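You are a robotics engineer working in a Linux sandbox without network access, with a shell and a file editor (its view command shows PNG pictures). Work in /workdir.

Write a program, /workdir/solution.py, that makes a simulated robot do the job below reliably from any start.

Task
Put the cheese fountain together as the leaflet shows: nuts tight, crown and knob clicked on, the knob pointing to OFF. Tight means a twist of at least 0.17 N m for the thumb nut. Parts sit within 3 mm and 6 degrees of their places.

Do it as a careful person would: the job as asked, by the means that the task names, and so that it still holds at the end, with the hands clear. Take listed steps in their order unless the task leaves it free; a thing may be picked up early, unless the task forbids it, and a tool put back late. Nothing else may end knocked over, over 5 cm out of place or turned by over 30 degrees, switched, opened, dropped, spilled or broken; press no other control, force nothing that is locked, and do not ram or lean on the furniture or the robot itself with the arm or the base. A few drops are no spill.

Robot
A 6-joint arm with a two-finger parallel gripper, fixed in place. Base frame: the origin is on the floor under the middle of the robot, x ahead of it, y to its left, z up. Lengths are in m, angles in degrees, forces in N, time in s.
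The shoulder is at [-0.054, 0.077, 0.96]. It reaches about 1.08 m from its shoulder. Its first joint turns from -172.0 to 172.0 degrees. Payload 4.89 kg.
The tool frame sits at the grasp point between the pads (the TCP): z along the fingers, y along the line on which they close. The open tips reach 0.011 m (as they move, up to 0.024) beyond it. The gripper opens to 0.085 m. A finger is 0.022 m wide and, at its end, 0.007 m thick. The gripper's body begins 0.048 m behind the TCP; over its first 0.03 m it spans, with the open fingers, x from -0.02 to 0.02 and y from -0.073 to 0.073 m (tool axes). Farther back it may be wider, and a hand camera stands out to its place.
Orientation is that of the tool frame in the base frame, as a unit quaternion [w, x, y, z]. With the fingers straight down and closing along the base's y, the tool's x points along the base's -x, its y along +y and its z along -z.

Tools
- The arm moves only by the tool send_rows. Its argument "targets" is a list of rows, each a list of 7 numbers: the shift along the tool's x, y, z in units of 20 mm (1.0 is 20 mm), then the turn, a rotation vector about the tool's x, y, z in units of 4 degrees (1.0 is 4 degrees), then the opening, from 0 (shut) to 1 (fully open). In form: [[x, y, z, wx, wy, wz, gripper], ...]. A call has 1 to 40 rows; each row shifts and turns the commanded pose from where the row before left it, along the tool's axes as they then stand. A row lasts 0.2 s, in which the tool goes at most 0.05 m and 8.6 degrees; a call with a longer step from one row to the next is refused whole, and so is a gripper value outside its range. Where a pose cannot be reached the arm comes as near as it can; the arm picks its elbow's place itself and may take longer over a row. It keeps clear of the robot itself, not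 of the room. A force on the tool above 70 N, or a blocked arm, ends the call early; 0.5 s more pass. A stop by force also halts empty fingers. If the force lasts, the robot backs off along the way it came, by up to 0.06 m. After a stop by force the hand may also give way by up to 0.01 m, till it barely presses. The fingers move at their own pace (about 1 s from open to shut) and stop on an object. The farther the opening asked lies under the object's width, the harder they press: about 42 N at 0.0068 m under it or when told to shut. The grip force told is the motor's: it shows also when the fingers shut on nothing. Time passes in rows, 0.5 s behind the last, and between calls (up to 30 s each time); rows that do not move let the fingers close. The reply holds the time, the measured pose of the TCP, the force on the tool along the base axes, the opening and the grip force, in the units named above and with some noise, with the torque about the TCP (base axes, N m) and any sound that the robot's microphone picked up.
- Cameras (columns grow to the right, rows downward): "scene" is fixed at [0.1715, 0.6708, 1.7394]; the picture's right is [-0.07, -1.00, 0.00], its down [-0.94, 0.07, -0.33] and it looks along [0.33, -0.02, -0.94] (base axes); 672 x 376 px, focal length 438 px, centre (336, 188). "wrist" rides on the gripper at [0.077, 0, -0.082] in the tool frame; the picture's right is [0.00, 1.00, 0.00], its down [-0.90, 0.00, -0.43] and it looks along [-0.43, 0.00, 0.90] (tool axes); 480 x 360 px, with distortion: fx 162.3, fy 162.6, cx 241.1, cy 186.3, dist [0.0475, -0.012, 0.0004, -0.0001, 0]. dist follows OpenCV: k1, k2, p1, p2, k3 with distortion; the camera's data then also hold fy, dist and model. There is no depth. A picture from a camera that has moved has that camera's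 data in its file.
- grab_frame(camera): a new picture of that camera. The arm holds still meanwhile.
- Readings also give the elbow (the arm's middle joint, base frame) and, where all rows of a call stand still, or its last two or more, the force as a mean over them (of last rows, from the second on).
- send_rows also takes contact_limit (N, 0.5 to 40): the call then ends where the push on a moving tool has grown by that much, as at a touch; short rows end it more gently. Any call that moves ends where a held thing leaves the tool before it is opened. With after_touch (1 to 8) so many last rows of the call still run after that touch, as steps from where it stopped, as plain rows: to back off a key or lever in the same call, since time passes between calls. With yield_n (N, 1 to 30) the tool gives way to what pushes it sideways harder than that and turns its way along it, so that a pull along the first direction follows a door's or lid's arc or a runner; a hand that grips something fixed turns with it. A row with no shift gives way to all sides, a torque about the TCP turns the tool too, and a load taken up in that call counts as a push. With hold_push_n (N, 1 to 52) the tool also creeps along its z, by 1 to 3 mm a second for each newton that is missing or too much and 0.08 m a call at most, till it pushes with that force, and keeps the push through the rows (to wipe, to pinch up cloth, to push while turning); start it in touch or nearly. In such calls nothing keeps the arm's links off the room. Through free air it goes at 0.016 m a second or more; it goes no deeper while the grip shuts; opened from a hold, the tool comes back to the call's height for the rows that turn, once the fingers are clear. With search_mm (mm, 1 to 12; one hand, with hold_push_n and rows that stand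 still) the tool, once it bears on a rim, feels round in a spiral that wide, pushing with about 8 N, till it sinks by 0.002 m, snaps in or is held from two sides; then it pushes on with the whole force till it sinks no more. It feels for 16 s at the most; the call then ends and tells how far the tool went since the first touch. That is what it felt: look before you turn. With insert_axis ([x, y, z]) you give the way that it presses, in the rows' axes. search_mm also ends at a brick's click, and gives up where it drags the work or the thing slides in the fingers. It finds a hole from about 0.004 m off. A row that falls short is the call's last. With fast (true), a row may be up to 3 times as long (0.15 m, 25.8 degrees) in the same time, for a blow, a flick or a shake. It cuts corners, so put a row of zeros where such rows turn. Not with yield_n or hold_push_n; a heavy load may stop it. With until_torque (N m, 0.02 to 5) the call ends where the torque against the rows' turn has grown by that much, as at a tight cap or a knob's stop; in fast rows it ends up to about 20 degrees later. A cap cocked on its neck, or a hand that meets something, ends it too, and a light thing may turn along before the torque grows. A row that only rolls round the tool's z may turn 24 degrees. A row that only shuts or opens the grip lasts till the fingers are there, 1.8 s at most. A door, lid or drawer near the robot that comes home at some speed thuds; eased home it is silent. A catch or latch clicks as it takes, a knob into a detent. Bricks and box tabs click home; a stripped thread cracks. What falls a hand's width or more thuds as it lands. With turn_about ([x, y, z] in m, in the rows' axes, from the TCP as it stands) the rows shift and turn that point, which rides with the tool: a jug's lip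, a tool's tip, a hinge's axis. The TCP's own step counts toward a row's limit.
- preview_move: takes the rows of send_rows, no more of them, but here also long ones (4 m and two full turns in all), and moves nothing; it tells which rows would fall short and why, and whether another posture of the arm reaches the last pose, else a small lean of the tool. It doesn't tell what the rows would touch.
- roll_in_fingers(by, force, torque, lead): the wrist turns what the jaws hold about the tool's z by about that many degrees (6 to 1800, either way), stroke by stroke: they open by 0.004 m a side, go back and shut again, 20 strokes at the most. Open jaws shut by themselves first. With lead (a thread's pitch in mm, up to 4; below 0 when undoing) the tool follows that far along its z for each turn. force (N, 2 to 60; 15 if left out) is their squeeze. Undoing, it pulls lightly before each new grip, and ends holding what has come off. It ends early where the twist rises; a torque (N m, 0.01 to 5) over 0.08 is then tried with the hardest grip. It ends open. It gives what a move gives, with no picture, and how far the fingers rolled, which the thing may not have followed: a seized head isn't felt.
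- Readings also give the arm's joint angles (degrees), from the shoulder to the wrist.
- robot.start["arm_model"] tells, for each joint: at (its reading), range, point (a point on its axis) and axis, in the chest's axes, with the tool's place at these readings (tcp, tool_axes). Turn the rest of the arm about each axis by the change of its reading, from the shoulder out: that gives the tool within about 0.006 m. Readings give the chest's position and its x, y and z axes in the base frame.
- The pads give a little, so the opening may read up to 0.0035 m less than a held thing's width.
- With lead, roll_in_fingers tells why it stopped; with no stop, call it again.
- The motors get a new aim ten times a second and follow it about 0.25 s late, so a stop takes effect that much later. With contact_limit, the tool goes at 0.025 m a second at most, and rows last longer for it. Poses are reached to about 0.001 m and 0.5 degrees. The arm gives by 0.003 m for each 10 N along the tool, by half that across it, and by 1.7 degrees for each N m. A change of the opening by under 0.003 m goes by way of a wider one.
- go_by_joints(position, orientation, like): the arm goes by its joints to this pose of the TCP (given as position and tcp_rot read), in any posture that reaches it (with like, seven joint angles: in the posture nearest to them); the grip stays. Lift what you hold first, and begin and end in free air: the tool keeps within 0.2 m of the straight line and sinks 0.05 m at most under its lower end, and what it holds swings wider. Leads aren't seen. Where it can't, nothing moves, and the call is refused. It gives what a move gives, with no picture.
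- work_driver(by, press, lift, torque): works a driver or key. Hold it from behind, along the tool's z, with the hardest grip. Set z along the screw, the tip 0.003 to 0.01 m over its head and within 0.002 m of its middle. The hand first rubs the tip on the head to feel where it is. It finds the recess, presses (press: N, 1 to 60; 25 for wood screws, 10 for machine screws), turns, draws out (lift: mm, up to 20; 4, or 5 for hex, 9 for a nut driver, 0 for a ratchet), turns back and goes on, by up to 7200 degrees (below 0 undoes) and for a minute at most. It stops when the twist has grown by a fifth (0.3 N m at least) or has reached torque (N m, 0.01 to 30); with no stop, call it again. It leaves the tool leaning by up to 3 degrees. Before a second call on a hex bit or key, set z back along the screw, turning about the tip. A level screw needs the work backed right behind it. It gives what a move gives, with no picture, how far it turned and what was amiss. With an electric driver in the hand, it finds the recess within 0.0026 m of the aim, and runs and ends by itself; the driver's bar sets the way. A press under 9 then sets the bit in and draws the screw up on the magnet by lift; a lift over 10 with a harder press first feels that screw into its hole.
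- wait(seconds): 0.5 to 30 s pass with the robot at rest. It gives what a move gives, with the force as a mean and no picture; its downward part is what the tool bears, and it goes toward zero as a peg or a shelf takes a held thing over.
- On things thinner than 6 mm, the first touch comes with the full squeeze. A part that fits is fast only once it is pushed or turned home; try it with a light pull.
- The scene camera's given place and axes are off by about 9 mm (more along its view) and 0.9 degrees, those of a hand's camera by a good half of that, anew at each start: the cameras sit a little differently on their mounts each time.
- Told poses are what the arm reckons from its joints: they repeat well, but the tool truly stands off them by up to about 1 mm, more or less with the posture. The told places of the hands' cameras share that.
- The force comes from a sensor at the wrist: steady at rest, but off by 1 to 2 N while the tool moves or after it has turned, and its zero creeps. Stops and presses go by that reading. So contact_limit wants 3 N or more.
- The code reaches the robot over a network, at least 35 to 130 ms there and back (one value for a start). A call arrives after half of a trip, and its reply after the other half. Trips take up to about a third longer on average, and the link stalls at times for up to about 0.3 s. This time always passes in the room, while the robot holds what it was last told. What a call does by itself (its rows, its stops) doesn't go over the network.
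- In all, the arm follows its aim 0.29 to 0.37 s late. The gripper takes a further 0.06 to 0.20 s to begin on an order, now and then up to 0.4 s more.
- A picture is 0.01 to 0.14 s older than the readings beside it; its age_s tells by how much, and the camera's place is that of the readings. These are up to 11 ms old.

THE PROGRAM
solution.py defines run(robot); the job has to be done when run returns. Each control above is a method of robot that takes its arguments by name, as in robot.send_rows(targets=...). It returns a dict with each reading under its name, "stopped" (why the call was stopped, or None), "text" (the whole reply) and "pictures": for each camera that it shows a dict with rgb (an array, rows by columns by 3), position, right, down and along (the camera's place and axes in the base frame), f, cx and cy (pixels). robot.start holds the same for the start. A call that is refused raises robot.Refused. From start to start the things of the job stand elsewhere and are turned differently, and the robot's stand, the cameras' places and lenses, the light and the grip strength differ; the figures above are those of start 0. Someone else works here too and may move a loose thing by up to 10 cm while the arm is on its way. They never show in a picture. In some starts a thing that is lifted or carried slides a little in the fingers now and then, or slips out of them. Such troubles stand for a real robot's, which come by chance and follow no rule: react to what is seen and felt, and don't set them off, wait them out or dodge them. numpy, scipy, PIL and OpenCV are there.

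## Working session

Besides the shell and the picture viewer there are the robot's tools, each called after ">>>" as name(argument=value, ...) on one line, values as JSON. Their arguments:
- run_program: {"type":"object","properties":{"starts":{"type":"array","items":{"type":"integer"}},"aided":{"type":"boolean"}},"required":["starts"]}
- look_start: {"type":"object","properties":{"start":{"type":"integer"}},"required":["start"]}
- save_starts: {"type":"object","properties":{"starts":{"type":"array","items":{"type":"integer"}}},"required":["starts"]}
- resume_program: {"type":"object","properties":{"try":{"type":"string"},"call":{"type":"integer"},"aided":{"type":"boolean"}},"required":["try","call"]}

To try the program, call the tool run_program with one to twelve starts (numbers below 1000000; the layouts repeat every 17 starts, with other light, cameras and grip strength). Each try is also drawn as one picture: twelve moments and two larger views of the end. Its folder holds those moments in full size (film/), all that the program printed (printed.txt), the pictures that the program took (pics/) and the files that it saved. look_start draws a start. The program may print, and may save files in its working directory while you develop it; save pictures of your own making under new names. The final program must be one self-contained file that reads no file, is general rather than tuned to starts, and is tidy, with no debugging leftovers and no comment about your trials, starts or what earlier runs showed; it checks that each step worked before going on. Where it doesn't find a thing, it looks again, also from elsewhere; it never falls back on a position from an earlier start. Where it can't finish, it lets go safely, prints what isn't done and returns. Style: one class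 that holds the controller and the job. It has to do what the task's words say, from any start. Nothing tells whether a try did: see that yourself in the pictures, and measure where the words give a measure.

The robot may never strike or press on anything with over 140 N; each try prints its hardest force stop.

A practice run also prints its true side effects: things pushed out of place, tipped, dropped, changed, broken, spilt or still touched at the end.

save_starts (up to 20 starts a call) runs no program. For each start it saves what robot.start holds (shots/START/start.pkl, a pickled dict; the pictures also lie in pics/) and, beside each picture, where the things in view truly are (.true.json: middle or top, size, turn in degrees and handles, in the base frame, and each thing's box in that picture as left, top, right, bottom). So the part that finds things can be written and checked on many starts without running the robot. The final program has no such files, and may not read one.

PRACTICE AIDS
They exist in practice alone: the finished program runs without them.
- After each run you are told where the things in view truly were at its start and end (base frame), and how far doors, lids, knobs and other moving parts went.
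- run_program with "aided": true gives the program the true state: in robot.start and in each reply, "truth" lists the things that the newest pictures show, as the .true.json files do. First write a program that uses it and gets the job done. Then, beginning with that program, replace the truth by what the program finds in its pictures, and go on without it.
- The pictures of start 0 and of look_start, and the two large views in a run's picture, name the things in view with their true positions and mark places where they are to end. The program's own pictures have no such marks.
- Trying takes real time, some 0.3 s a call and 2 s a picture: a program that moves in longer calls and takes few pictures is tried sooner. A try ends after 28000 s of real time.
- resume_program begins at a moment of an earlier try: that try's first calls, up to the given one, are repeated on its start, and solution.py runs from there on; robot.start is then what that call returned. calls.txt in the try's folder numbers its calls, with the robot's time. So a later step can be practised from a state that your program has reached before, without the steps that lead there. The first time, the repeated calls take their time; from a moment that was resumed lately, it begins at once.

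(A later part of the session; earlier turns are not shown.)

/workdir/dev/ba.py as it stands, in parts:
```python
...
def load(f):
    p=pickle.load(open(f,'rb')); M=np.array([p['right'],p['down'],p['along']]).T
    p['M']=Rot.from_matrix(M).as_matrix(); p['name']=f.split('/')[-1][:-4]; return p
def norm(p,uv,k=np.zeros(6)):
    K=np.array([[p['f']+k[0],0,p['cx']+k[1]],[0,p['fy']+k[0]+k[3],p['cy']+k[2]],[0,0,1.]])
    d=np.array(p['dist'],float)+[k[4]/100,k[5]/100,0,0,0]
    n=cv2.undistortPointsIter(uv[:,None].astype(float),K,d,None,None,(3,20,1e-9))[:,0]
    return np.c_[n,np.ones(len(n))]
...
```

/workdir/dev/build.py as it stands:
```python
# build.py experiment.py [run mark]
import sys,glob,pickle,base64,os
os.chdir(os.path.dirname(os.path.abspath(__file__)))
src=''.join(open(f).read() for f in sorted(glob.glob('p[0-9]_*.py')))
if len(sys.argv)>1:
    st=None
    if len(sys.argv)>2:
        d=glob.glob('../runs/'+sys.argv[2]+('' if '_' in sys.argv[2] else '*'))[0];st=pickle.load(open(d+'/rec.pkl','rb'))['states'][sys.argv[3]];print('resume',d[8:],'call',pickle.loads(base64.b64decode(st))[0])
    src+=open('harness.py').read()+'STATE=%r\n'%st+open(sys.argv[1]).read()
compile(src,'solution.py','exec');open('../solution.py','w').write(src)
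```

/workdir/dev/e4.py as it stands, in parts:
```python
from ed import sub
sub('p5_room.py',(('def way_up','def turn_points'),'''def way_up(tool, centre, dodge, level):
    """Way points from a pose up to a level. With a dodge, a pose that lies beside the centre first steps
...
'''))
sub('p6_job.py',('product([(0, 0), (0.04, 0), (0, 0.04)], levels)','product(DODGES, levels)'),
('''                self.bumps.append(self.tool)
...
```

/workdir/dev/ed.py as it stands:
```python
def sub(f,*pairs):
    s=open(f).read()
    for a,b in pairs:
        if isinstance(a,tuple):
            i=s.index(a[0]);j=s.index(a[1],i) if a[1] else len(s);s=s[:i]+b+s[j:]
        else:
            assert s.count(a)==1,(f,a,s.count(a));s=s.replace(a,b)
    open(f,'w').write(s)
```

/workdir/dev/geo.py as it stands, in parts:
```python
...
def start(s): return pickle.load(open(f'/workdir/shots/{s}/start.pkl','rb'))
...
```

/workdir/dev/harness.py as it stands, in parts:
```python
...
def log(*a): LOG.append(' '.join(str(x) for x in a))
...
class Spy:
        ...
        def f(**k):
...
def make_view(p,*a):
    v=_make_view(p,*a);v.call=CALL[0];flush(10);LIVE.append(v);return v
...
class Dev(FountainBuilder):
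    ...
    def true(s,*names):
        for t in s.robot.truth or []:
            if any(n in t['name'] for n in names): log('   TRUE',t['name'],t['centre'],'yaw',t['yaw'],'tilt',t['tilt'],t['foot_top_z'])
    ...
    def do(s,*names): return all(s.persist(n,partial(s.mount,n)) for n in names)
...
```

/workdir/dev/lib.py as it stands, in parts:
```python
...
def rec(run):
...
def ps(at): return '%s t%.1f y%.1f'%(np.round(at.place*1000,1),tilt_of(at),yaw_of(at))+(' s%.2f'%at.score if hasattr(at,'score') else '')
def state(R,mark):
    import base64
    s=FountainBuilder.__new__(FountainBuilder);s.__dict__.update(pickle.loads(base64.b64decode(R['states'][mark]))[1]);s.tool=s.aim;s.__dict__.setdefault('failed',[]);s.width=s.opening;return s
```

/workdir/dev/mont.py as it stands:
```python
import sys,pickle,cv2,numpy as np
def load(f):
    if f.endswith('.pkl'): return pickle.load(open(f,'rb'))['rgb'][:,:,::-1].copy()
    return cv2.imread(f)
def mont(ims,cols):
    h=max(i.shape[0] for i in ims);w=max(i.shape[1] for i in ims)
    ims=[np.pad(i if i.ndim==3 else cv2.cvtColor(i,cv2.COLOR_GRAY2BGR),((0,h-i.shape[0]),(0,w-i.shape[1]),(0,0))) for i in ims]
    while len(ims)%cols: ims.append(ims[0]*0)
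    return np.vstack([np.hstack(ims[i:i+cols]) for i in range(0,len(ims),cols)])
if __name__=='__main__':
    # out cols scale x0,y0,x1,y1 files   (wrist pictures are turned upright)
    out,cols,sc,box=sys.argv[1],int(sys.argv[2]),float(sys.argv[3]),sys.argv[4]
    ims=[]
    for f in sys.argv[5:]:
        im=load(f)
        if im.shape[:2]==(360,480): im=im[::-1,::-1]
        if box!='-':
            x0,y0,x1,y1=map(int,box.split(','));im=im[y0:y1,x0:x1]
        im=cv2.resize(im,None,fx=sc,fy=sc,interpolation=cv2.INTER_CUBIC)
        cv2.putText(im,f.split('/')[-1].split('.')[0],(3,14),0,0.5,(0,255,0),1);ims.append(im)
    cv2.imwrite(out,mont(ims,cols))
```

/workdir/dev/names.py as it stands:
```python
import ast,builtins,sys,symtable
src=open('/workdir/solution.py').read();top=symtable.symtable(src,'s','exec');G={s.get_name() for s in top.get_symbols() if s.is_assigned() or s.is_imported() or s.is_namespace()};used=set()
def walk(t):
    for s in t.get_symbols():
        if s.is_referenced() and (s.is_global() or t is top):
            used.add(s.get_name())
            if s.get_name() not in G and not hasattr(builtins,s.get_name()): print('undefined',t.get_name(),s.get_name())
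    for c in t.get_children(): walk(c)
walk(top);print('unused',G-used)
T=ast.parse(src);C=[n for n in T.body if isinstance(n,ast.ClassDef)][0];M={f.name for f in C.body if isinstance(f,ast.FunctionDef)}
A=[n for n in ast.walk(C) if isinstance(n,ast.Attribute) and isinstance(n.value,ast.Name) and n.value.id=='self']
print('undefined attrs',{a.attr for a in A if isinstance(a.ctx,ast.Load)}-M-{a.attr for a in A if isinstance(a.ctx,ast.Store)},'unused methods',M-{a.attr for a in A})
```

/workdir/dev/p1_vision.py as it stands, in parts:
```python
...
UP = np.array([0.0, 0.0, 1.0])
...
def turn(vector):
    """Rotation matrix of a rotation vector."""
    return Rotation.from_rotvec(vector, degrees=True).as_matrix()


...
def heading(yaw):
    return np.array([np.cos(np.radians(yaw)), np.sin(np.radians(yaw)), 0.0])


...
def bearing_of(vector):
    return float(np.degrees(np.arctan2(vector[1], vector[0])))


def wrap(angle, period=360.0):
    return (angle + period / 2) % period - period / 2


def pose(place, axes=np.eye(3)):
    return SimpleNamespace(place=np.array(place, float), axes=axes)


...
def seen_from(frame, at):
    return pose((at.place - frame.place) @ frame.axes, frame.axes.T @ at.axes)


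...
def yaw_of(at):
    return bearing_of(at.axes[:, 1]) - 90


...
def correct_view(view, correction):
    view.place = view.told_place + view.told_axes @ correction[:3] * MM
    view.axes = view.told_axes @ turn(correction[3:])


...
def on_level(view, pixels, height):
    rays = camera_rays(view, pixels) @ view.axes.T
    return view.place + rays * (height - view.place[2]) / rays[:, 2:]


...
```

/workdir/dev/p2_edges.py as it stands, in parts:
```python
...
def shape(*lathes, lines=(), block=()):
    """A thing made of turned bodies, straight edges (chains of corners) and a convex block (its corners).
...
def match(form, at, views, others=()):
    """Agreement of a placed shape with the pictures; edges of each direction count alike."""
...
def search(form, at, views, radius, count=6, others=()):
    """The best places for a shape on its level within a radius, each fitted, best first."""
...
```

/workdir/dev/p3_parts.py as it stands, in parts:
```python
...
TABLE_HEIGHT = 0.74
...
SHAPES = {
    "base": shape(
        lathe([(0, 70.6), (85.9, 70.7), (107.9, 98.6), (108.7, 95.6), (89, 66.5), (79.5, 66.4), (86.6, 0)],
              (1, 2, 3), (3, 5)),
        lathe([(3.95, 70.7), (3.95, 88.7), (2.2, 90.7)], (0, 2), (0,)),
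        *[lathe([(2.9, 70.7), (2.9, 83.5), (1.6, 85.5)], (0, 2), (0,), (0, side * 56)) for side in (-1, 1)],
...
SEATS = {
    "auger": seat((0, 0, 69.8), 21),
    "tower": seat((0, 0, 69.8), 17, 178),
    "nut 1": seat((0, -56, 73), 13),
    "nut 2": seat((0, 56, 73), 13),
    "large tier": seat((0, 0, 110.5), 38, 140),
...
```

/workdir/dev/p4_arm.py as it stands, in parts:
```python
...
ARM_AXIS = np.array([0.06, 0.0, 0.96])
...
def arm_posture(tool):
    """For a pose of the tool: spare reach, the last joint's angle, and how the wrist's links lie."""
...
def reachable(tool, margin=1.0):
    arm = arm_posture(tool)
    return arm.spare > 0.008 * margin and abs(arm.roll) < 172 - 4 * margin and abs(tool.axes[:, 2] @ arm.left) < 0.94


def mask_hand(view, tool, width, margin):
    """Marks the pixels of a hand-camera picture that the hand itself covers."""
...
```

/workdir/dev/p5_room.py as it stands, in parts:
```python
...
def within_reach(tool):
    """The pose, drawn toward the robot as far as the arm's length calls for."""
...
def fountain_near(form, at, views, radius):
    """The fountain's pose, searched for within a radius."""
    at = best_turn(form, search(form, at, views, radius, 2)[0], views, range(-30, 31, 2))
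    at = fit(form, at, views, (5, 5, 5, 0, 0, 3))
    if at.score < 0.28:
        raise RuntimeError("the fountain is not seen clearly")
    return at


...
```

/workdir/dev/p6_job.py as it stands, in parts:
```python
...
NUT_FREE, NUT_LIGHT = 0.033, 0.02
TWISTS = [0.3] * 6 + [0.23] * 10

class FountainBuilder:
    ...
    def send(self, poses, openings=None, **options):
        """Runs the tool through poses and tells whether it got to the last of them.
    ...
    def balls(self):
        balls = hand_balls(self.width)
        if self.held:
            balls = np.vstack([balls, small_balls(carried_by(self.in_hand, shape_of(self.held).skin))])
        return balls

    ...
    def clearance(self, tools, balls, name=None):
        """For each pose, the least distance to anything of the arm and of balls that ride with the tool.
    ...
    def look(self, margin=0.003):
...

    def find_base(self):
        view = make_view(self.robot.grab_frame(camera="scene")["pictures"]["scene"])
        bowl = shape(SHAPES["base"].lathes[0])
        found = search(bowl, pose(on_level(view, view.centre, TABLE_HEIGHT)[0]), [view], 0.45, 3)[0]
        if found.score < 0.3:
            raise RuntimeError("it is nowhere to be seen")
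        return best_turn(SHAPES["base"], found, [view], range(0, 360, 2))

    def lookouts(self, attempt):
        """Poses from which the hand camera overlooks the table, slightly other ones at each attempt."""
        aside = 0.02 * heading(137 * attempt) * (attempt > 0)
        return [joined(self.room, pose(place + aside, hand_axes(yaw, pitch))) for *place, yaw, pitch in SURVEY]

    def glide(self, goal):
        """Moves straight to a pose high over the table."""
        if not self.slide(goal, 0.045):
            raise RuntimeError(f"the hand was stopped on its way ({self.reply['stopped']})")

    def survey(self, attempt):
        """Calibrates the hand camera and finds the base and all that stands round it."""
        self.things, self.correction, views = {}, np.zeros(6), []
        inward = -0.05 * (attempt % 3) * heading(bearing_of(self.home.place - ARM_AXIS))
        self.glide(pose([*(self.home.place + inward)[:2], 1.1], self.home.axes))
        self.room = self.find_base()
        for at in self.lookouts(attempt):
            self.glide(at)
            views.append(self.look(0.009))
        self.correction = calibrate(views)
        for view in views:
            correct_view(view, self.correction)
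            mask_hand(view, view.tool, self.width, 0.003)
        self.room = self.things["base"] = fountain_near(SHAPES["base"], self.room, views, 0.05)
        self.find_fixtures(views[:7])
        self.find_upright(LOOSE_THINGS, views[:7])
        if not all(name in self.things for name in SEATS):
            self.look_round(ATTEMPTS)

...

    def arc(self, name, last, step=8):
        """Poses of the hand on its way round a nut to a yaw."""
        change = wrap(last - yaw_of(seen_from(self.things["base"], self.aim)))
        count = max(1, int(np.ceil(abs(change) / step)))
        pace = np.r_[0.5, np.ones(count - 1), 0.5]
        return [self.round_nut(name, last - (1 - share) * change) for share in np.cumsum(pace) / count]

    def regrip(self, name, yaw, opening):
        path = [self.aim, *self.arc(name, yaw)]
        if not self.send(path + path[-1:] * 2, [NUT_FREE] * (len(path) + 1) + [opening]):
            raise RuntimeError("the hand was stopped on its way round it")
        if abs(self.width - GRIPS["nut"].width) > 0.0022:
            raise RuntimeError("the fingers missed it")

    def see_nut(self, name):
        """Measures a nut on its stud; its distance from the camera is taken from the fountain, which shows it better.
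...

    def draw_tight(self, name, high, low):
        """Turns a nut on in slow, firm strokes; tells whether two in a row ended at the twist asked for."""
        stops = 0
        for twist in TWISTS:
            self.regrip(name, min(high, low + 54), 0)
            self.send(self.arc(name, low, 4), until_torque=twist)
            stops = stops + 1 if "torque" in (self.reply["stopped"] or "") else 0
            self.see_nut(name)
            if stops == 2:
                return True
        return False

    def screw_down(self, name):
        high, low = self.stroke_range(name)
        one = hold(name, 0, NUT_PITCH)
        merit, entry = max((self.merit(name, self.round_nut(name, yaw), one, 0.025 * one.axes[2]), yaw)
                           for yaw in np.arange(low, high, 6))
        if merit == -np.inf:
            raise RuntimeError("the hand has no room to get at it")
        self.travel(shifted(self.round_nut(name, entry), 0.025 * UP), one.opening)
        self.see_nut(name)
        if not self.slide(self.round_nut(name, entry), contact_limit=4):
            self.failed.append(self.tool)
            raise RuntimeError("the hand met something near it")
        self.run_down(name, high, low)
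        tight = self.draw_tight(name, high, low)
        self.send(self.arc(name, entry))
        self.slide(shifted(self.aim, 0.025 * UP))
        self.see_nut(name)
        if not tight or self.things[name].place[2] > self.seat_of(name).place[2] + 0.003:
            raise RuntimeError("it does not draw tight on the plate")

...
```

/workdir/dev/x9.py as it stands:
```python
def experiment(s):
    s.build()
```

```bash
cd /workdir/dev; ./L 025_start50 | head -42 | grep -v glide | cut -c1-150; python3 - <<'EOF'
from lib import *
for run in('025_start50','025_start46'):
    R=rec(run);m=[k for k in R['states'] if 'error' in k][:2]
    for k in m:
        s=state(R,k);print(run,k,[n for n in SEATS if n not in s.things],ps(s.aim),arm_posture(s.aim).roll,arm_posture(s.aim).spare,[(reachable(a,.25),round(s.clearance([a],s.balls())[0]*1000)) for a in s.lookouts(8)])
EOF
```

```text
== MARK before base 0
 fit fountain_near base [4,6,8,10,12,14,16,18,20] [379.6 666.6 743.9] t[0. 0.] y-136.3 s0.54 d [0.2 0.7 3.9]
 fit turned_near table [4,6,8,10,12,14,16] [351. 636. 743.9] t[0. 0.] y-138.4 s0.16 d [-0.7 0.6 -0.]
 fit turned_near leaflet [4,6,8,10,12,14,16] [307.2 361. 743.9] t[-0. 0.] y-134.5 s0.25 d [0.8 -5.1 0.]
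 fit turned_near leaflet [4,6,8,10,12,14,16] [-78. 772.7 743.9] t[0. 0.] y-143.1 s0.11 d [-8.6 4.6 -0.]
ERROR base there is no free way for the hand
 TRUE fountain base [0.36,0.65,0.789] yaw -46.0 tilt 0 [0.74,0.838]
== MARK error22 22
 fit fountain_near base [26,28,30,32,34,36,38,40,42] [379.7 666.8 744.1] t[0. 0.] y-136.6 s0.53 d [0.3 0.7 4.1]
 fit turned_near table [26,28,30,32,34,36,38] [348.1 635. 744.1] t[0. 0.] y-138.5 s0.17 d [0.3 -0.3 0.]
 fit turned_near leaflet [26,28,30,32,34,36,38] [246.1 422.6 744.1] t[-0. 0.] y-134.8 s0.22 d [-7.7 7.7 -0.]
 fit turned_near leaflet [26,28,30,32,34,36,38] [-65.8 771.8 744.1] t[0. 0.] y-146.7 s0.13 d [1.9 -0.6 -0.]
ERROR base there is no free way for the hand
 TRUE fountain base [0.36,0.65,0.789] yaw -46.0 tilt 0 [0.74,0.838]
== MARK error44 44
025_start50 error22 ['auger', 'medium tier', 'knob'] [473.  773.4 990. ] t180.0 y16.0 37.10540973582357 0.003965680947859873 [(np.False_, 109), (np.False_, 112), (np.False_, 108), (np.False_, 75), (np.True_, 78), (np.False_, 67), (np.False_, 76), (np.True_, 81), (np.True_, 68)]
025_start50 error44 ['auger', 'small tier', 'knob'] [480.4 775.5 991.5] t179.3 y9.6 43.297282241215186 -0.00013076140037127093 [(np.False_, 120), (np.False_, 96), (np.False_, 108), (np.False_, 58), (np.True_, 78), (np.False_, 67), (np.False_, 76), (np.True_, 74), (np.True_, 68)]
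025_start46 error22 ['nut 2', 'crown'] [513.  761.9 993.9] t178.4 y50.7 0.08695035393605402 -0.0006393212784141511 [(np.False_, 147), (np.True_, 124), (np.False_, 108), (np.True_, 130), (np.False_, 78), (np.False_, 67), (np.False_, 110), (np.True_, 83), (np.False_, 68)]
```

```bash
cd /workdir/dev; python3 - <<'EOF'
from lib import *
ims=[]
for run in('025_start50','025_start46'):
    R=rec(run);ims.append(R['views'][2].rgb[:,:,::-1])
cv2.imwrite('/tmp/a.png',np.hstack(ims))
EOF
```

```text
(no output)
```

View /tmp/a.png

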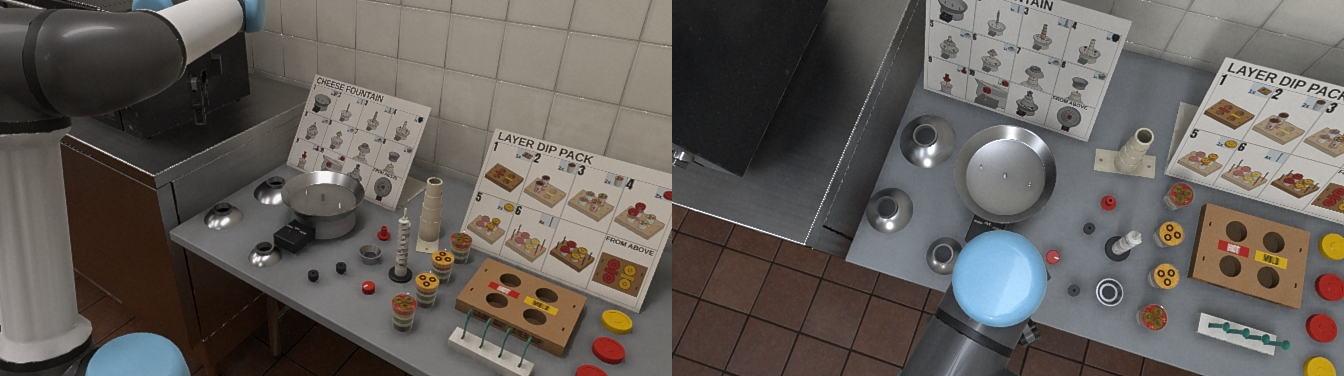

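```bash
cd /workdir/dev; ./L 025_start46 | grep fountain_near | head -2 | cut -c1-130; cat > e5.py <<'EOF'
from ed import sub
sub('p6_job.py',(('    def find_base','    def lookouts'),'''    def find_base(self, attempt):
        """Finds the bowl from afar, with the two cameras by turns, and then from above how the base stands."""
        inward = -0.05 * (attempt % 3) * heading(bearing_of(self.home.place - ARM_AXIS))
        self.glide(pose([*(self.home.place + inward)[:2], 1.1], self.home.axes))
        view = self.look() if attempt % 2 else make_view(self.robot.grab_frame(camera="scene")["pictures"]["scene"])
        bowl = shape(SHAPES["base"].lathes[0])
        found = search(bowl, pose(on_level(view, view.centre, TABLE_HEIGHT)[0]), [view], 0.5, 3)[0]
        if found.score < 0.3:
            raise RuntimeError("it is nowhere to be seen")
        self.room = pose(found.place, turn(bearing_of(found.place - ARM_AXIS) * UP))
        self.glide(within_reach(self.lookouts(attempt)[0]))
        self.room = fountain_near(SHAPES["base"], self.room, [self.look()], 0.05)

'''),
(('''        inward = -0.05 * (attempt % 3) * heading(bearing_of(self.home.place - ARM_AXIS))
        self.glide(pose([*(self.home.place + inward)[:2], 1.1], self.home.axes))
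        self.room = self.find_base()''','        for at in self.lookouts(attempt):'),'        self.find_base(attempt)\n'))
sub('p5_room.py',('range(-30, 31, 2)','range(-50, 51, 2)'))
EOF
python3 e5.py; cat > m37.py <<'EOF'
from lib import *
seen=set()
for d in sorted(glob.glob('../runs/0*'),reverse=True):
    n=int(d.split('start')[1]);
    if n in seen or n in(46,50) or not os.path.exists(d+'/rec.pkl'): continue
    R=rec(d[8:])
    if 'before auger' not in R['states']: continue
    s=state(R,'before auger');seen.add(n);b=s.things['base']
    v=R['views'][4];correct_view(v,np.zeros(6));mask_hand(v,v.tool,.085,.003)
    at=fountain_near(SHAPES['base'],pose([*(b.place[:2]+[.02,-.015]),.74],turn(bearing_of(b.place-ARM_AXIS)*UP)),[v],.05)
    print(n,'%.2f'%at.score,np.round(seen_from(b,at).place*1000),round(wrap(yaw_of(seen_from(b,at))),1),end=' | ')
print()
bowl=shape(SHAPES["base"].lathes[0])
for st in range(17):
    S=pickle.load(open(f'../shots/{st}/start.pkl','rb'));T=[t for t in json.load(open(f'../shots/{st}/pics/000_scene.true.json'))['things'] if t['name']=='fountain base'][0]
    c=np.array(T['centre'])+.0245*heading(T['yaw']+90);o=[]
    for cam in('scene','wrist'):
        v=make_view(S['pictures'][cam])
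        if cam=='wrist': mask_hand(v,pose(S['position'],Rotation.from_quat(np.roll(S['tcp_rot'],-1)).as_matrix()),.085,.003)
        F=search(bowl, pose(on_level(v, v.centre, TABLE_HEIGHT)[0]), [v], 0.5, 3);f=F[0];o.append('%.2f %dmm'%(f.score,np.linalg.norm((f.place-c)[:2])*1000))
    print(st,np.round(S['position'],2),o)
EOF
OMP_NUM_THREADS=1 python3 m37.py
```

```text
 fit fountain_near base [4,6,8,10,12,14,16,18,20] [544. 638.5 741.9] t[-0. 0.] y-96.8 s0.46 d [-0.3 0.4 1.9]
 fit fountain_near base [26,28,30,32,34,36,38,40,42] [543.7 638.8 741.9] t[-0. -0.] y41.1 s0.50 d [-0.3 -0.7 1.9]
48 0.40 [-2.  7.  6.] 0.1 | 42 0.51 [-3. -0. -2.] -0.2 | 40 0.46 [-4.  2.  1.] 0.2 | 34 0.41 [1. 2. 3.] 0.7 | 9 0.48 [-4. -3. -7.] 0.3 | 5 0.47 [-0.  0.  1.] 0.7 | 3 0.47 [-1.  5. -3.] -0.0 | 15 0.45 [ 4. -4. -7.] 0.5 | 12 0.51 [ 4.  2. -1.] 0.1 | 1 0.45 [-4.  3.  6.] -0.4 | 13 0.49 [-1.  3. -2.] -0.6 | 4 0.41 [-1.  1. -6.] 0.2 | 2 0.45 [-7. -2.  4.] -0.3 | 11 0.47 [ 6.  4. -2.] -0.3 | 10 0.44 [-6. -0. -2.] 0.1 | 7 0.45 [ 4.  3. -7.] 0.4 | 25 0.44 [ 3. -2.  3.] 0.2 | 20 0.46 [-4. -6.  6.] -0.0 | 6 0.47 [-3.  3. -7.] -0.3 | 32 0.46 [1. 0. 1.] 0.3 | 
0 [0.19 0.43 1.04] ['0.61 11mm', '0.31 455mm']
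1 [-0.04  0.43  1.04] ['0.57 22mm', '0.24 284mm']
2 [0.18 0.5  1.06] ['0.53 13mm', '0.25 78mm']
3 [-0.01  0.52  1.06] ['0.52 17mm', '0.33 27mm']
4 [0.21 0.53 1.08] ['0.49 14mm', '0.26 399mm']
5 [0.04 0.57 1.08] ['0.53 8mm', '0.38 4mm']
6 [0.48 0.4  1.12] ['0.55 18mm', '0.51 2mm']
7 [0.18 0.55 1.12] ['0.53 6mm', '0.31 2mm']
8 [0.54 0.18 1.04] ['0.55 19mm', '0.36 117mm']
9 [0.39 0.26 1.08] ['0.58 19mm', '0.39 16mm']
10 [0.2  0.53 1.01] ['0.53 8mm', '0.26 346mm']
11 [0.57 0.1  1.04] ['0.53 10mm', '0.38 107mm']
12 [0.3  0.51 1.08] ['0.57 10mm', '0.53 4mm']
13 [0.52 0.34 1.03] ['0.56 14mm', '0.55 5mm']
14 [-0.07  0.51  1.06] ['0.62 4mm', '0.35 297mm']
15 [0.36 0.26 1.09] ['0.61 17mm', '0.38 15mm']
16 [0.42 0.27 1.1 ] ['0.49 18mm', '0.57 2mm']
```

```bash
cd /workdir/dev; cat > e6.py <<'EOF'
from ed import sub
sub('p6_job.py',(('    def find_base','    def lookouts'),'''    def find_base(self, attempt):
        """Finds the bowl with the scene camera, and then with the hand camera how the base is turned."""
        inward = -0.05 * (attempt % 3) * heading(bearing_of(self.home.place - ARM_AXIS))
        self.glide(pose([*(self.home.place + inward)[:2], 1.1], self.home.axes))
        view = make_view(self.robot.grab_frame(camera="scene")["pictures"]["scene"])
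        bowl = shape(SHAPES["base"].lathes[0])
        found = search(bowl, pose(on_level(view, view.centre, TABLE_HEIGHT)[0]), [view], 0.45, 3)[0]
        if found.score < 0.3:
            raise RuntimeError("it is nowhere to be seen")
        self.room = pose(found.place, turn(bearing_of(found.place - ARM_AXIS) * UP))
        self.glide(within_reach(self.lookouts(attempt)[0]))
        found = fountain_near(SHAPES["base"], self.room, [self.look()], 0.05)
        self.room = pose([*found.place[:2], TABLE_HEIGHT], found.axes)

'''))
EOF
python3 e6.py; python3 build.py x9.py; python3 names.py; for s in 34 48 40 42; do ./L 025_start$s | grep -E '^(CHECK|SLID|ERROR)' | cut -c1-60 | sed 's/CHECK //; s/True //' | paste -sd'|' | cut -c1-900; done
```

```text
unused {'run'}
undefined attrs set() unused methods {'__init__', 'build'}
auger 97s [0.8 -0.1 -0.4] t[-0. -0.1] y0.2|tower 136s [0.4 -0.3 -0.6] t[0.1 -0.1] y0.1|nut 1 433s [0. 0.4 -0.2] t[-0. -0.] y48.5|nut 2 790s [1.1 -1.1 -0.4] t[0. 0.] y-44.9|large tier 828s [-0.5 -0.4 -0.3] t[-0.2 -0.] y-5.|medium tier 868s [0.1 -0.1 -0.3] t[-0.1 0.4] y-53|small tier 904s [0.6 -0. -0.5] t[0.1 0.1] y-48.0|crown 934s [0.8 0. -0.1] t[-0.1 -0.2] y-53.9|bearing 966s [0. 0.6 0.1] t[-0. -0.2] y-72.1|knob 993s [0.7 0.6 0.5] t[-0.1 -0.2] y0.3
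auger 94s [-0.3 -0.2 -0.3] t[0.2 0.1] y17.9|tower 134s [-0.8 -0.9 0.4] t[0. 0.] y-180.1|nut 1 369s [0.2 -0. -0.2] t[-0. -0.] y48.5|nut 2 671s [1.9 -0.3 -0.2] t[-0. -0.] y-44.6|large tier 708s [0.3 -0.1 -0.6] t[-0.1 0.1] y-23.|medium tier 746s [0.3 0.3 -0.4] t[-0. 0.4] y-60.0|small tier 782s [0.4 -0.4 -0.4] t[0.3 0.2] y-59.9|crown 812s [-0.1 0.3 -0.] t[0.4 -0.1] y-47.6|bearing 843s [-0.5 0.2 0.6] t[-0.3 -0.1] y-18.0|knob 874s [0.7 0.6 0.7] t[0. -0.4] y0.3
auger 98s [1. 0.4 -0.6] t[-0.1 -0.] y3.8|tower 157s [-0.4 0.1 -0.1] t[-0.1 -0.1] y-0.5|nut 1 521s [1. 0.2 -0.1] t[-0. -0.] y48.2|nut 2 954s [-0.2 -1.7 -0.3] t[0. 0.] y-47.9|large tier 992s [0.1 -0.1 -0.] t[-0.3 -0.1] y-18.|medium tier 1040s [0.5 0.1 0.1] t[-0.8 0.1] y-59.|small tier 1076s [0.2 0.4 -0.3] t[0.3 0.2] y-54.0|crown 1105s [-0.1 0.1 0.] t[0.2 0.] y-35.7|bearing 1138s [-0.7 0.1 0.7] t[-0.2 0.3] y-35.9|SLID knob 498 [1.2 -0. 0.2] [-0. 3.6 -0.]|knob 1169s [-0.4 -0. 1.7] t[0.3 -0.3] y-0.5
auger 96s [0.3 -0.2 -0.2] t[-0.1 0.1] y-12.2|tower 134s [0. 0.5 -0.1] t[0. -0.] y-180.6|ERROR nut 1 it slipped out of the fingers|nut 1 503s [0.2 0.5 -0.2] t[-0. -0.] y48.4|nut 2 813s [0.3 -0.5 0.8] t[-0. 0.] y-44.7|ERROR large tier it slipped out of the fingers|SLID large tier 380 [2.7 -0.4 1.7] [0.1 0.3 -0.1]|large tier 937s [0. 0.3 -0.] t[0. 0.2] y-17.9|medium tier 976s [-0. -0.5 -0.] t[-0.2 0.1] y-66.|small tier 1010s [0.1 -0.4 -0.3] t[0.2 0.2] y-48.|crown 1038s [-0.2 0.4 0.2] t[0.1 -0.1] y-66.2|bearing 1069s [-0.6 0.4 0.1] t[-0.1 0.] y-41.9|knob 1097s [0.7 0.4 0.9] t[0.3 -0.] y-0.6
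```

>>> run_program(starts=[50,46,53,58,61,64], aided=true)

```text
start 50: the program ran to its end; ended at 846 s after 338 calls; force stops 0; side effects: none; picture: runs/026_start50/film.png
truly, at the start (base frame, m): fountain base middle [0.36, 0.65, 0.789], turned -46.0 degrees; auger middle [0.529, 0.426, 0.839], turned -63.0 degrees; fountain tower middle [0.639, 0.561, 0.824], turned -111.0 degrees; large fountain tier middle [0.261, 0.841, 0.758], turned -36.0 degrees; medium fountain tier middle [0.111, 0.73, 0.756], turned -44.0 degrees; small fountain tier middle [0.218, 0.545, 0.755], turned -44.0 degrees; auger bearing middle [0.523, 0.574, 0.757], turned -141.0 degrees; thumb nut middle [0.393, 0.457, 0.751], turned 167.0 degrees; thumb nut middle [0.325, 0.44, 0.751], turned -138.0 degrees; fountain crown middle [0.47, 0.494, 0.753], turned -62.0 degrees; heat knob middle [0.445, 0.387, 0.749], turned 117.0 degrees
truly, at the end (base frame, m): fountain base middle [0.358, 0.651, 0.789], turned -46.0 degrees; fountain tower middle [0.376, 0.669, 0.894], turned -46.0 degrees; large fountain tier middle [0.376, 0.67, 0.869], turned 8.0 degrees; medium fountain tier middle [0.376, 0.67, 0.909], turned -60.0 degrees; small fountain tier middle [0.376, 0.669, 0.944], turned -30.0 degrees; auger bearing middle [0.376, 0.669, 0.99], turned -138.0 degrees; thumb nut middle [0.414, 0.628, 0.824], turned 154.0 degrees; fountain crown middle [0.376, 0.669, 0.981], turned -39.0 degrees; heat knob middle [0.28, 0.577, 0.789], turned -46.0 degrees; auger rest middle [0.529, 0.426, 0.754], turned -63.0 degrees
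The fountain is together.

start 46: the program ran to its end; ended at 1114 s after 449 calls; force stops 0; side effects: none; picture: runs/026_start46/film.png
truly, at the start (base frame, m): fountain base middle [0.525, 0.623, 0.789], turned -49.0 degrees; auger middle [0.693, 0.392, 0.839], turned -69.0 degrees; fountain tower middle [0.814, 0.555, 0.824], turned -36.0 degrees; large fountain tier middle [0.431, 0.824, 0.758], turned 137.0 degrees; medium fountain tier middle [0.281, 0.711, 0.756], turned 105.0 degrees; small fountain tier middle [0.348, 0.558, 0.755], turned -53.0 degrees; auger bearing middle [0.728, 0.49, 0.757], turned 162.0 degrees; thumb nut middle [0.561, 0.359, 0.751], turned -7.0 degrees; thumb nut middle [0.658, 0.46, 0.751], turned -134.0 degrees; fountain crown middle [0.625, 0.321, 0.753], turned 110.0 degrees; heat knob middle [0.557, 0.443, 0.749], turned -140.0 degrees; hot dip cup middle [0.67, 0.239, 0.774], turned 5.0 degrees; auger rest middle [0.693, 0.392, 0.754], turned -69.0 degrees; mild dip cup middle [0.736, 0.296, 0.774], turned 105.0 degrees
truly, at the end (base frame, m): fountain base middle [0.524, 0.624, 0.789], turned -49.0 degrees; fountain tower middle [0.543, 0.64, 0.894], turned -49.0 degrees; large fountain tier middle [0.543, 0.64, 0.868], turned 133.0 degrees; medium fountain tier middle [0.543, 0.64, 0.909], turned 86.0 degrees; small fountain tier middle [0.543, 0.64, 0.944], turned -23.0 degrees; auger bearing middle [0.543, 0.64, 0.99], turned 167.0 degrees; fountain crown middle [0.543, 0.64, 0.981], turned 145.0 degrees; heat knob middle [0.443, 0.553, 0.789], turned -49.0 degrees; auger rest middle [0.693, 0.392, 0.754], turned -69.0 degrees
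truly, parts that move: mini oven timer dial turns from 0 (shut) to 270 (open) degrees: 0 at the start, 0 to 0 on the way, 0 at the end
large tier: it is not where it was
medium tier: it slipped out of the fingers
small tier: it slipped out of the fingers
The fountain is together.

start 53: the program ran to its end; ended at 1016 s after 418 calls; force stops 0; side effects: none; picture: runs/026_start53/film.png
truly, at the start (base frame, m): fountain base middle [0.471, 0.757, 0.789], turned -43.0 degrees; auger middle [0.636, 0.573, 0.839], turned -40.0 degrees; fountain tower middle [0.752, 0.69, 0.824], turned -145.0 degrees; large fountain tier middle [0.365, 0.956, 0.758], turned -39.0 degrees; medium fountain tier middle [0.212, 0.817, 0.756], turned -51.0 degrees; small fountain tier middle [0.28, 0.711, 0.755], turned -45.0 degrees; auger bearing middle [0.561, 0.538, 0.757], turned 129.0 degrees; thumb nut middle [0.613, 0.483, 0.751], turned 42.0 degrees; thumb nut middle [0.506, 0.505, 0.751], turned 162.0 degrees; fountain crown middle [0.589, 0.634, 0.753], turned 134.0 degrees; heat knob middle [0.443, 0.493, 0.749], turned -14.0 degrees; hot dip cup middle [0.6, 0.38, 0.774], turned 5.0 degrees; tasting spoon middle [0.704, 0.308, 0.793], turned -45.0 degrees; mild dip cup middle [0.665, 0.438, 0.774], turned 105.0 degrees; tasting spoon middle [0.731, 0.281, 0.793], turned -45.0 degrees; tasting spoon middle [0.757, 0.254, 0.793], turned -45.0 degrees
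truly, at the end (base frame, m): fountain base middle [0.471, 0.756, 0.789], turned -43.0 degrees; fountain tower middle [0.487, 0.775, 0.894], turned -43.0 degrees; large fountain tier middle [0.487, 0.775, 0.868], turned -10.0 degrees; medium fountain tier middle [0.487, 0.775, 0.909], turned -66.0 degrees; small fountain tier middle [0.487, 0.775, 0.944], turned -58.0 degrees; auger bearing middle [0.488, 0.775, 0.99], turned 146.0 degrees; fountain crown middle [0.487, 0.775, 0.981], turned 133.0 degrees; heat knob middle [0.399, 0.677, 0.789], turned -42.0 degrees; auger rest middle [0.636, 0.573, 0.754], turned -40.0 degrees
The fountain is together.

start 58: the program ran to its end; ended at 1142 s after 471 calls; force stops 0; side effects: none; picture: runs/026_start58/film.png
truly, at the start (base frame, m): fountain base middle [0.465, 0.741, 0.789], turned -45.0 degrees; auger middle [0.681, 0.573, 0.839], turned -39.0 degrees; fountain tower middle [0.769, 0.694, 0.824], turned 69.0 degrees; large fountain tier middle [0.359, 0.948, 0.758], turned 59.0 degrees; medium fountain tier middle [0.217, 0.818, 0.756], turned -50.0 degrees; small fountain tier middle [0.276, 0.714, 0.755], turned -45.0 degrees; auger bearing middle [0.448, 0.506, 0.757], turned 3.0 degrees; thumb nut middle [0.603, 0.655, 0.751], turned -79.0 degrees; thumb nut middle [0.6, 0.539, 0.751], turned 69.0 degrees; fountain crown middle [0.536, 0.566, 0.753], turned 137.0 degrees; heat knob middle [0.381, 0.568, 0.749], turned -125.0 degrees
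truly, at the end (base frame, m): fountain base middle [0.464, 0.741, 0.789], turned -45.0 degrees; fountain tower middle [0.482, 0.759, 0.894], turned 135.0 degrees; large fountain tier middle [0.482, 0.759, 0.869], turned 92.0 degrees; medium fountain tier middle [0.482, 0.759, 0.909], turned -65.0 degrees; small fountain tier middle [0.482, 0.759, 0.944], turned -48.0 degrees; auger bearing middle [0.482, 0.76, 0.99], turned 23.0 degrees; fountain crown middle [0.482, 0.759, 0.981], turned 127.0 degrees; heat knob middle [0.388, 0.665, 0.789], turned -45.0 degrees; fountain leaflet middle [0.629, 0.959, 0.873], turned -44.0 degrees
truly, parts that move: mini oven timer dial turns from 0 (shut) to 270 (open) degrees: 0 at the start, 0 to 0 on the way, 0 at the end; mini oven temperature dial turns from 0 (shut) to 270 (open) degrees: 0 at the start, 0 to 0 on the way, 0 at the end
crown: it is not where it was
The fountain is together.

start 61: the program ran to its end; ended at 1070 s after 456 calls; force stops 0; side effects: none; picture: runs/026_start61/film.png
truly, at the start (base frame, m): fountain base middle [0.488, 0.746, 0.789], turned -48.0 degrees; auger middle [0.671, 0.615, 0.839], turned -48.0 degrees; fountain tower middle [0.766, 0.714, 0.824], turned -148.0 degrees; large fountain tier middle [0.338, 0.903, 0.758], turned -44.0 degrees; medium fountain tier middle [0.185, 0.812, 0.756], turned -165.0 degrees; small fountain tier middle [0.26, 0.697, 0.755], turned -46.0 degrees; auger bearing middle [0.347, 0.601, 0.757], turned 82.0 degrees; thumb nut middle [0.619, 0.667, 0.751], turned -117.0 degrees; thumb nut middle [0.494, 0.495, 0.751], turned 140.0 degrees; fountain crown middle [0.562, 0.571, 0.753], turned 73.0 degrees; heat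 knob middle [0.533, 0.448, 0.749], turned 76.0 degrees; hot dip cup middle [0.6, 0.38, 0.774], turned 5.0 degrees
truly, at the end (base frame, m): fountain base middle [0.488, 0.744, 0.789], turned -46.0 degrees; fountain tower middle [0.506, 0.761, 0.894], turned 134.0 degrees; large fountain tier middle [0.507, 0.761, 0.869], turned -54.0 degrees; medium fountain tier middle [0.506, 0.761, 0.909], turned 172.0 degrees; small fountain tier middle [0.506, 0.761, 0.944], turned -57.0 degrees; auger bearing middle [0.506, 0.761, 0.99], turned 85.0 degrees; fountain crown middle [0.506, 0.761, 0.981], turned 87.0 degrees; heat knob middle [0.41, 0.67, 0.789], turned -45.0 degrees; auger rest middle [0.671, 0.615, 0.754], turned -48.0 degrees
truly, parts that move: mini oven timer dial turns from 0 (shut) to 270 (open) degrees: 0 at the start, 0 to 0 on the way, 0 at the end; mini oven temperature dial turns from 0 (shut) to 270 (open) degrees: 0 at the start, 0 to 0 on the way, 0 at the end
The fountain is together.

start 64: the program ran to its end; ended at 971 s after 398 calls; force stops 0; side effects: none; picture: runs/026_start64/film.png
truly, at the start (base frame, m): fountain base middle [0.465, 0.67, 0.789], turned -45.0 degrees; auger middle [0.643, 0.468, 0.839], turned -46.0 degrees; fountain tower middle [0.735, 0.628, 0.824], turned -11.0 degrees; large fountain tier middle [0.358, 0.849, 0.758], turned 138.0 degrees; medium fountain tier middle [0.181, 0.727, 0.756], turned -75.0 degrees; small fountain tier middle [0.295, 0.621, 0.755], turned -42.0 degrees; auger bearing middle [0.579, 0.394, 0.757], turned 47.0 degrees; thumb nut middle [0.368, 0.512, 0.751], turned 72.0 degrees; thumb nut middle [0.51, 0.455, 0.751], turned -162.0 degrees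; fountain crown middle [0.578, 0.521, 0.753], turned 74.0 degrees; heat knob middle [0.461, 0.41, 0.749], turned -56.0 degrees
truly, at the end (base frame, m): fountain base middle [0.463, 0.67, 0.789], turned -43.0 degrees; fountain tower middle [0.48, 0.688, 0.894], turned -43.0 degrees; large fountain tier middle [0.48, 0.689, 0.868], turned 166.0 degrees; medium fountain tier middle [0.48, 0.689, 0.909], turned -93.0 degrees; small fountain tier middle [0.48, 0.688, 0.944], turned -1.0 degrees; auger bearing middle [0.48, 0.689, 0.99], turned 94.0 degrees; fountain crown middle [0.48, 0.688, 0.981], turned 85.0 degrees; heat knob middle [0.39, 0.591, 0.789], turned -42.0 degrees; auger rest middle [0.643, 0.468, 0.754], turned -46.0 degrees
The fountain is together.
```

```bash
cd /workdir/dev; for d in ../runs/025_* ../runs/026_*; do echo -n "$(basename $d): "; ./L $(basename $d) | grep -E '^(TWIST.*firm|CHECK nut)' | sed -E 's/TWIST 0\.([0-9]*) firm turned (-?[0-9]*) (free|STOP) g([0-9]*) Tz (-?[0-9.]*) .*/\1:\2\3\5/; s/free/f/; s/STOP/S/; s/CHECK nut.*/||/; s/^3://' | tr '\n' ' '; echo; done
```

```text
025_start34: 54f0.23 54f0.26 54f0.22 38S0.08 28S0.0 || 54f-0.05 54f-0.07 54f0.0 54f0.06 43S0.05 4S-0.12 || 
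025_start40: 54f-0.02 54f0.06 35S-0.15 54f0.16 53f0.16 53f0.14 23:53f0.18 23:53f0.23 23:54f0.27 23:0S0.01 23:0S-0.09 || 54f-0.14 54f-0.14 54f-0.19 54f-0.09 54f-0.05 54f-0.11 23:54f-0.12 23:54f-0.11 23:54f-0.08 23:53f0.15 23:8S-0.02 23:-0S0.05 || 
025_start42: 39S-0.07 36S-0.38 || 44S0.33 44S0.29 || 
025_start46: 31S-0.27 38S-0.41 || 40S0.04 8S-0.01 || 
025_start48: 52S-0.24 9S-0.3 || 54f0.04 54f0.03 42S-0.26 1S-0.2 || 
025_start50: 
026_start46: 7S-0.1 1S-0.26 || 54S0.15 21S-0.08 || 
026_start50: 42S-0.24 7S-0.28 || 54f0.05 30S-0.3 -0S-0.24 || 
026_start53: 18S-0.23 24S-0.39 || 54f0.09 54f0.04 54f0.01 30S-0.16 5S-0.1 || 
026_start58: 54f0.03 54f0.01 54f0.05 26S-0.11 14S-0.27 || 54f0.06 54f-0.02 54f0.01 54f-0.05 54f0.04 54f0.03 23:54f0.03 23:54f0.03 23:35S-0.12 23:1S-0.04 || 
026_start61: 54f0.09 54f0.11 54f0.15 29S-0.07 21S-0.21 || 51f0.02 51f-0.02 51f0.09 51f0.04 51f0.03 51f0.24 23:6S-0.14 23:11S-0.22 || 
026_start64: 53f0.09 54f0.15 54f0.25 33S-0.19 1S-0.14 || 54f0.18 54f0.22 44S0.17 8S-0.08 || 
```

```bash
cd /workdir/dev; cat > m38.py <<'EOF'
import sys,glob,pickle,re,numpy as np
for d in sorted(sum([glob.glob('../runs/%s*'%a) for a in sys.argv[1:]],[])):
    R=pickle.load(open(d+'/rec.pkl','rb'));T=R['truth'];out=[];last=None
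    for l in open(d+'/log.txt'):
        m=re.match(r'#(\d+) .*?\[ *([\d.]+) +([\d.]+) +([\d.]+) *\] F',l)
        if m: c=int(m[1]);p=np.array(m.groups()[1:],float)/1000
        if l.startswith('TWIST') and 'firm' in l:
            def yaw(k): return next((t['yaw'] for t in T[k] or [] if t['name']=='thumb nut' and np.linalg.norm(t['centre']-p)<.04),np.nan)
            a=max(k for k in T if k<c);b=min(k for k in T if k>c);w=l.split()
            out.append('%s%s%s>%.0f'%('*'*(w[1]!='0.3'),w[4],w[5][0],(yaw(a)-yaw(b)+180)%360-180));g=w[6]
        if l.startswith('CHECK nut'): out.append(g+' ||')
    print(d[8:],*out)
EOF
python3 m38.py 025 026
```

```text
025_start34 54f>47 54f>53 54f>53 38S>38 28S>9 g30 || 54f>48 54f>50 54f>53 54f>53 43S>44 4S>5 g30 ||
025_start40 54f>46 54f>45 35S>23 54f>4 53f>1 53f>2 *53f>1 *53f>1 *54f>1 *0S>0 *0S>0 g19 || 54f>46 54f>45 54f>45 54f>45 54f>44 54f>46 *54f>45 *54f>46 *54f>44 *53f>33 *8S>0 *-0S>0 g20 ||
025_start42 39S>40 36S>8 g32 || 44S>39 44S>43 g33 ||
025_start46 31S>22 38S>6 g27 || 40S>33 8S>9 g27 ||
025_start48 52S>43 9S>2 g31 || 54f>46 54f>45 42S>30 1S>4 g31 ||
025_start50
026_start46 7S>8 1S>0 g27 || 54S>47 21S>12 g27 ||
026_start50 42S>42 7S>6 g42 || 54f>54 30S>29 -0S>2 g42 ||
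026_start53 18S>10 24S>5 g30 || 54f>53 54f>54 54f>54 30S>29 5S>6 g30 ||
026_start58 54f>47 54f>53 54f>54 26S>26 14S>4 g31 || 54f>46 54f>46 54f>45 54f>51 54f>52 54f>53 *54f>54 *54f>55 *35S>30 *1S>3 g31 ||
026_start61 54f>46 54f>54 54f>53 29S>29 21S>10 g43 || 51f>47 51f>46 51f>45 51f>45 51f>45 51f>43 *6S>1 *11S>4 g44 ||
026_start64 53f>48 54f>53 54f>47 33S>12 1S>4 g38 || 54f>54 54f>53 44S>45 8S>9 g39 ||
```

```bash
cd /workdir/dev; cat > e7.py <<'EOF'
from ed import sub
sub('p6_job.py',(('    def draw_tight','    def screw_down'),'''    def draw_tight(self, name, high, low):
        """Turns a nut on in slow, firm strokes; tells whether two in a row met the twist asked for at once.

        A stop late in a stroke does not count, since the sensor's zero drifts as the hand turns.
        After a stop, the next stroke begins where the jaws lie flat on the nut's eight sides.
        """
        stops, start = 0, low + 54
        for twist in TWISTS:
            self.regrip(name, min(high, start), 0)
            first = self.yaw_on_base()
            self.send(self.arc(name, low, 4), until_torque=twist)
            last, stopped = self.yaw_on_base(), "torque" in (self.reply["stopped"] or "")
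            stops = stops + 1 if stopped and wrap(first - last) < 14 else 0
            start = low + (16 + (last - low - 16) % 45 if stopped else 54)
            self.see_nut(name)
            if stops == 2:
                return True
        return False

'''),
('''    def arc(self, name, last, step=8):
        """Poses of the hand on its way round a nut to a yaw."""
        change = wrap(last - yaw_of(seen_from(self.things["base"], self.aim)))
''','''    def yaw_on_base(self):
        return yaw_of(seen_from(self.things["base"], self.aim))

    def arc(self, name, last, step=8):
        """Poses of the hand on its way round a nut to a yaw."""
        change = wrap(last - self.yaw_on_base())
'''),
('TWISTS = [0.3] * 6 + [0.23] * 10','TWISTS = [0.3] * 7 + [0.23] * 17'))
EOF
python3 e7.py; cat > x12.py <<'EOF'
def experiment(s):
    dt=s.draw_tight
    def draw_tight(name,high,low):
        global TWISTS
        r=dt(name,high,low);log('CHECK nut')
        for k in range(3): dt(name,high,low)
        for t in (0.45,0.6,0.8,1.1):
            log('CHECK nut');TWISTS=[t]*2;dt(name,high,low)
        return r
    s.draw_tight=draw_tight
    s.do('nut 1')
EOF
python3 build.py x12.py 026_start50 "before nut 1"
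```

```text
resume 026_start50 call 60
```

>>> resume_program(try="026_start50", call=60, aided=true)

```text
start 50: the program ran to its end; ended at 460 s after 134 calls; force stops 0; side effects: none; picture: runs/027_start50/film.png
truly, at the start (base frame, m): fountain base middle [0.36, 0.65, 0.789], turned -46.0 degrees; auger middle [0.529, 0.426, 0.839], turned -63.0 degrees; fountain tower middle [0.639, 0.561, 0.824], turned -111.0 degrees; large fountain tier middle [0.261, 0.841, 0.758], turned -36.0 degrees; medium fountain tier middle [0.111, 0.73, 0.756], turned -44.0 degrees; small fountain tier middle [0.218, 0.545, 0.755], turned -44.0 degrees; auger bearing middle [0.523, 0.574, 0.757], turned -141.0 degrees; thumb nut middle [0.393, 0.457, 0.751], turned 167.0 degrees; thumb nut middle [0.325, 0.44, 0.751], turned -138.0 degrees; fountain crown middle [0.47, 0.494, 0.753], turned -62.0 degrees; heat knob middle [0.445, 0.387, 0.749], turned 117.0 degrees
truly, at the end (base frame, m): fountain base middle [0.36, 0.649, 0.789], turned -47.0 degrees; fountain tower middle [0.379, 0.667, 0.894], turned -47.0 degrees; large fountain tier middle [0.261, 0.841, 0.758], turned -36.0 degrees; medium fountain tier middle [0.111, 0.73, 0.756], turned -44.0 degrees; small fountain tier middle [0.218, 0.545, 0.755], turned -44.0 degrees; auger bearing middle [0.523, 0.574, 0.757], turned -141.0 degrees; thumb nut middle [0.416, 0.625, 0.824], turned 122.0 degrees; thumb nut middle [0.325, 0.44, 0.751], turned -138.0 degrees; fountain crown middle [0.47, 0.494, 0.753], turned -62.0 degrees; heat knob middle [0.445, 0.387, 0.749], turned 117.0 degrees; auger rest middle [0.529, 0.426, 0.754], turned -63.0 degrees; fountain leaflet middle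 [0.51, 0.901, 0.873], turned -49.0 degrees; mild dip cup middle [0.617, 0.401, 0.774], turned 55.0 degrees; hot dip cup middle [0.684, 0.462, 0.774], turned -45.0 degrees; mild dip cup middle [0.559, 0.332, 0.774], turned 105.0 degrees; hot dip cup middle [0.494, 0.274, 0.774], turned 5.0 degrees
```

```bash
cd /workdir/dev; python3 m38.py 027; ./L 027 | grep -E 'heard|until_torque.*row' | sed -E 's/ draw_tight[^ ]*//; s/\[[0-9. ]*\] F/F/; s/until_torque//; s/: the .*asked//' | cut -c1-120 | tail -22
```

```text
027_start50 45S>47 1S>2 1S>2 g43 || 0S>1 1S>4 0S>3 -0S>2 1S>3 1S>1 g43 || *2S>0 *1S>1 g42 || *5S>2 *1S>1 g42 || *14S>6 *40f>4 g43 || *54f>0 *54f>1 g43 ||
#124 357s 15 {'': 0.3} F [-2.1,1.5,0.3] T [-0.11,-0.12,-0.41] w24.8 g43 row 13 
#128 364s 15 {'': 0.3} F [-0.5,0.4,-0.1] T [-0.05,-0.06,-0.26] w24.8 g42 row 2 
#132 369s 15 {'': 0.3} F [-0.6,0.8,0.3] T [0.01,0.02,-0.23] w24.8 g43 row 3 
#136 374s 15 {'': 0.3} F [-1.2,0.5,0.1] T [0.07,-0.13,-0.27] w24.5 g42 row 2 
#140 380s 15 {'': 0.3} F [0.8,-0.4,-0.6] T [0.1,-0.02,-0.16] w24.0 g44 row 3 
#144 385s 15 {'': 0.3} F [-0.4,0.5,0.2] T [0.03,0.09,0.03] w23.6 g43 row 3 
#148 390s 15 {'': 0.3} F [-0.8,-1.0,0.5] T [0.07,-0.24,-0.21] w23.1 g43 row 2 
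#152 395s 15 {'': 0.3} F [0.5,-0.6,0.4] T [-0.13,-0.02,-0.56] w23.1 g43 row 3 
#156 400s 15 {'': 0.3} F [-2.0,-1.5,0.1] T [-0.01,-0.12,-0.52] w23.1 g43 row 3 
#160 405s 15 {'': 0.45} F [-1.5,0.6,0.8] T [0.08,0.06,-0.53] w23.1 g43 row 3 
#164 410s 14 {'': 0.45} F [-2.3,-0.1,1.1] T [-0.02,0.03,-0.57] w23.1 g42 row 3 
#168 416s 15 {'': 0.6} F [-0.2,0.3,0.3] T [-0.02,-0.01,-0.59] w23.1 g43 row 4 
#172 421s 14 {'': 0.6} F [-0.2,0.3,-0.1] T [-0.02,-0.02,-0.59] w23.1 g42 row 3 
#176 427s 15 {'': 0.8} F [-1.2,-0.8,0.2] T [-0.03,-0.05,-0.41] w23.1 g43 row 5 
```

```bash
cd /workdir/dev; python3 - <<'EOF'
from ed import sub
sub('p6_job.py',("After a stop, the next stroke begins where the jaws lie flat on the nut's eight sides.","After a stop, the next stroke takes the nut's eight sides as the jaws last held them."))
EOF
python3 build.py; python3 names.py; awk 'length>120{print FILENAME": "FNR": "$0}' p[0-9]_*.py; python3 -m pyflakes ../solution.py 2>&1 | head; grep -n '#' ../solution.py | grep -v -- '-----'; wc ../solution.py
```

```text
unused {'run'}
undefined attrs set() unused methods {'build', '__init__'}
p5_room.py: 109:         if tilt_of(tool) > 94 and np.all(placed(balls, tool)[:, 2] > balls[:, 3] + 0.003 - 0.06 * np.minimum(balls[:, 2], 0)):
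p6_job.py: 405:         """The best hold, if any, and by how much the part has to be turned on the table before it can go to its seat."""
python3.13: No module named pyflakes
507:# The tilts at which a part lies when it has fallen over, each with a turn about its own axis.
776:# Where a part can be pinched however it lies: distance from its axis, height and width in mm,
777:# and the slope of the wall there.
833:# Side steps at the start and at the end of a way, for where the bowl overhangs it.
994:# Places of the tool against the base, with yaw and pitch; the last two serve the calibration alone.
1551:        if not self.see_work(name, views) and name != "tower":  # the tower's plate hides the bowl from up there
 1776 10348 85556 ../solution.py
```

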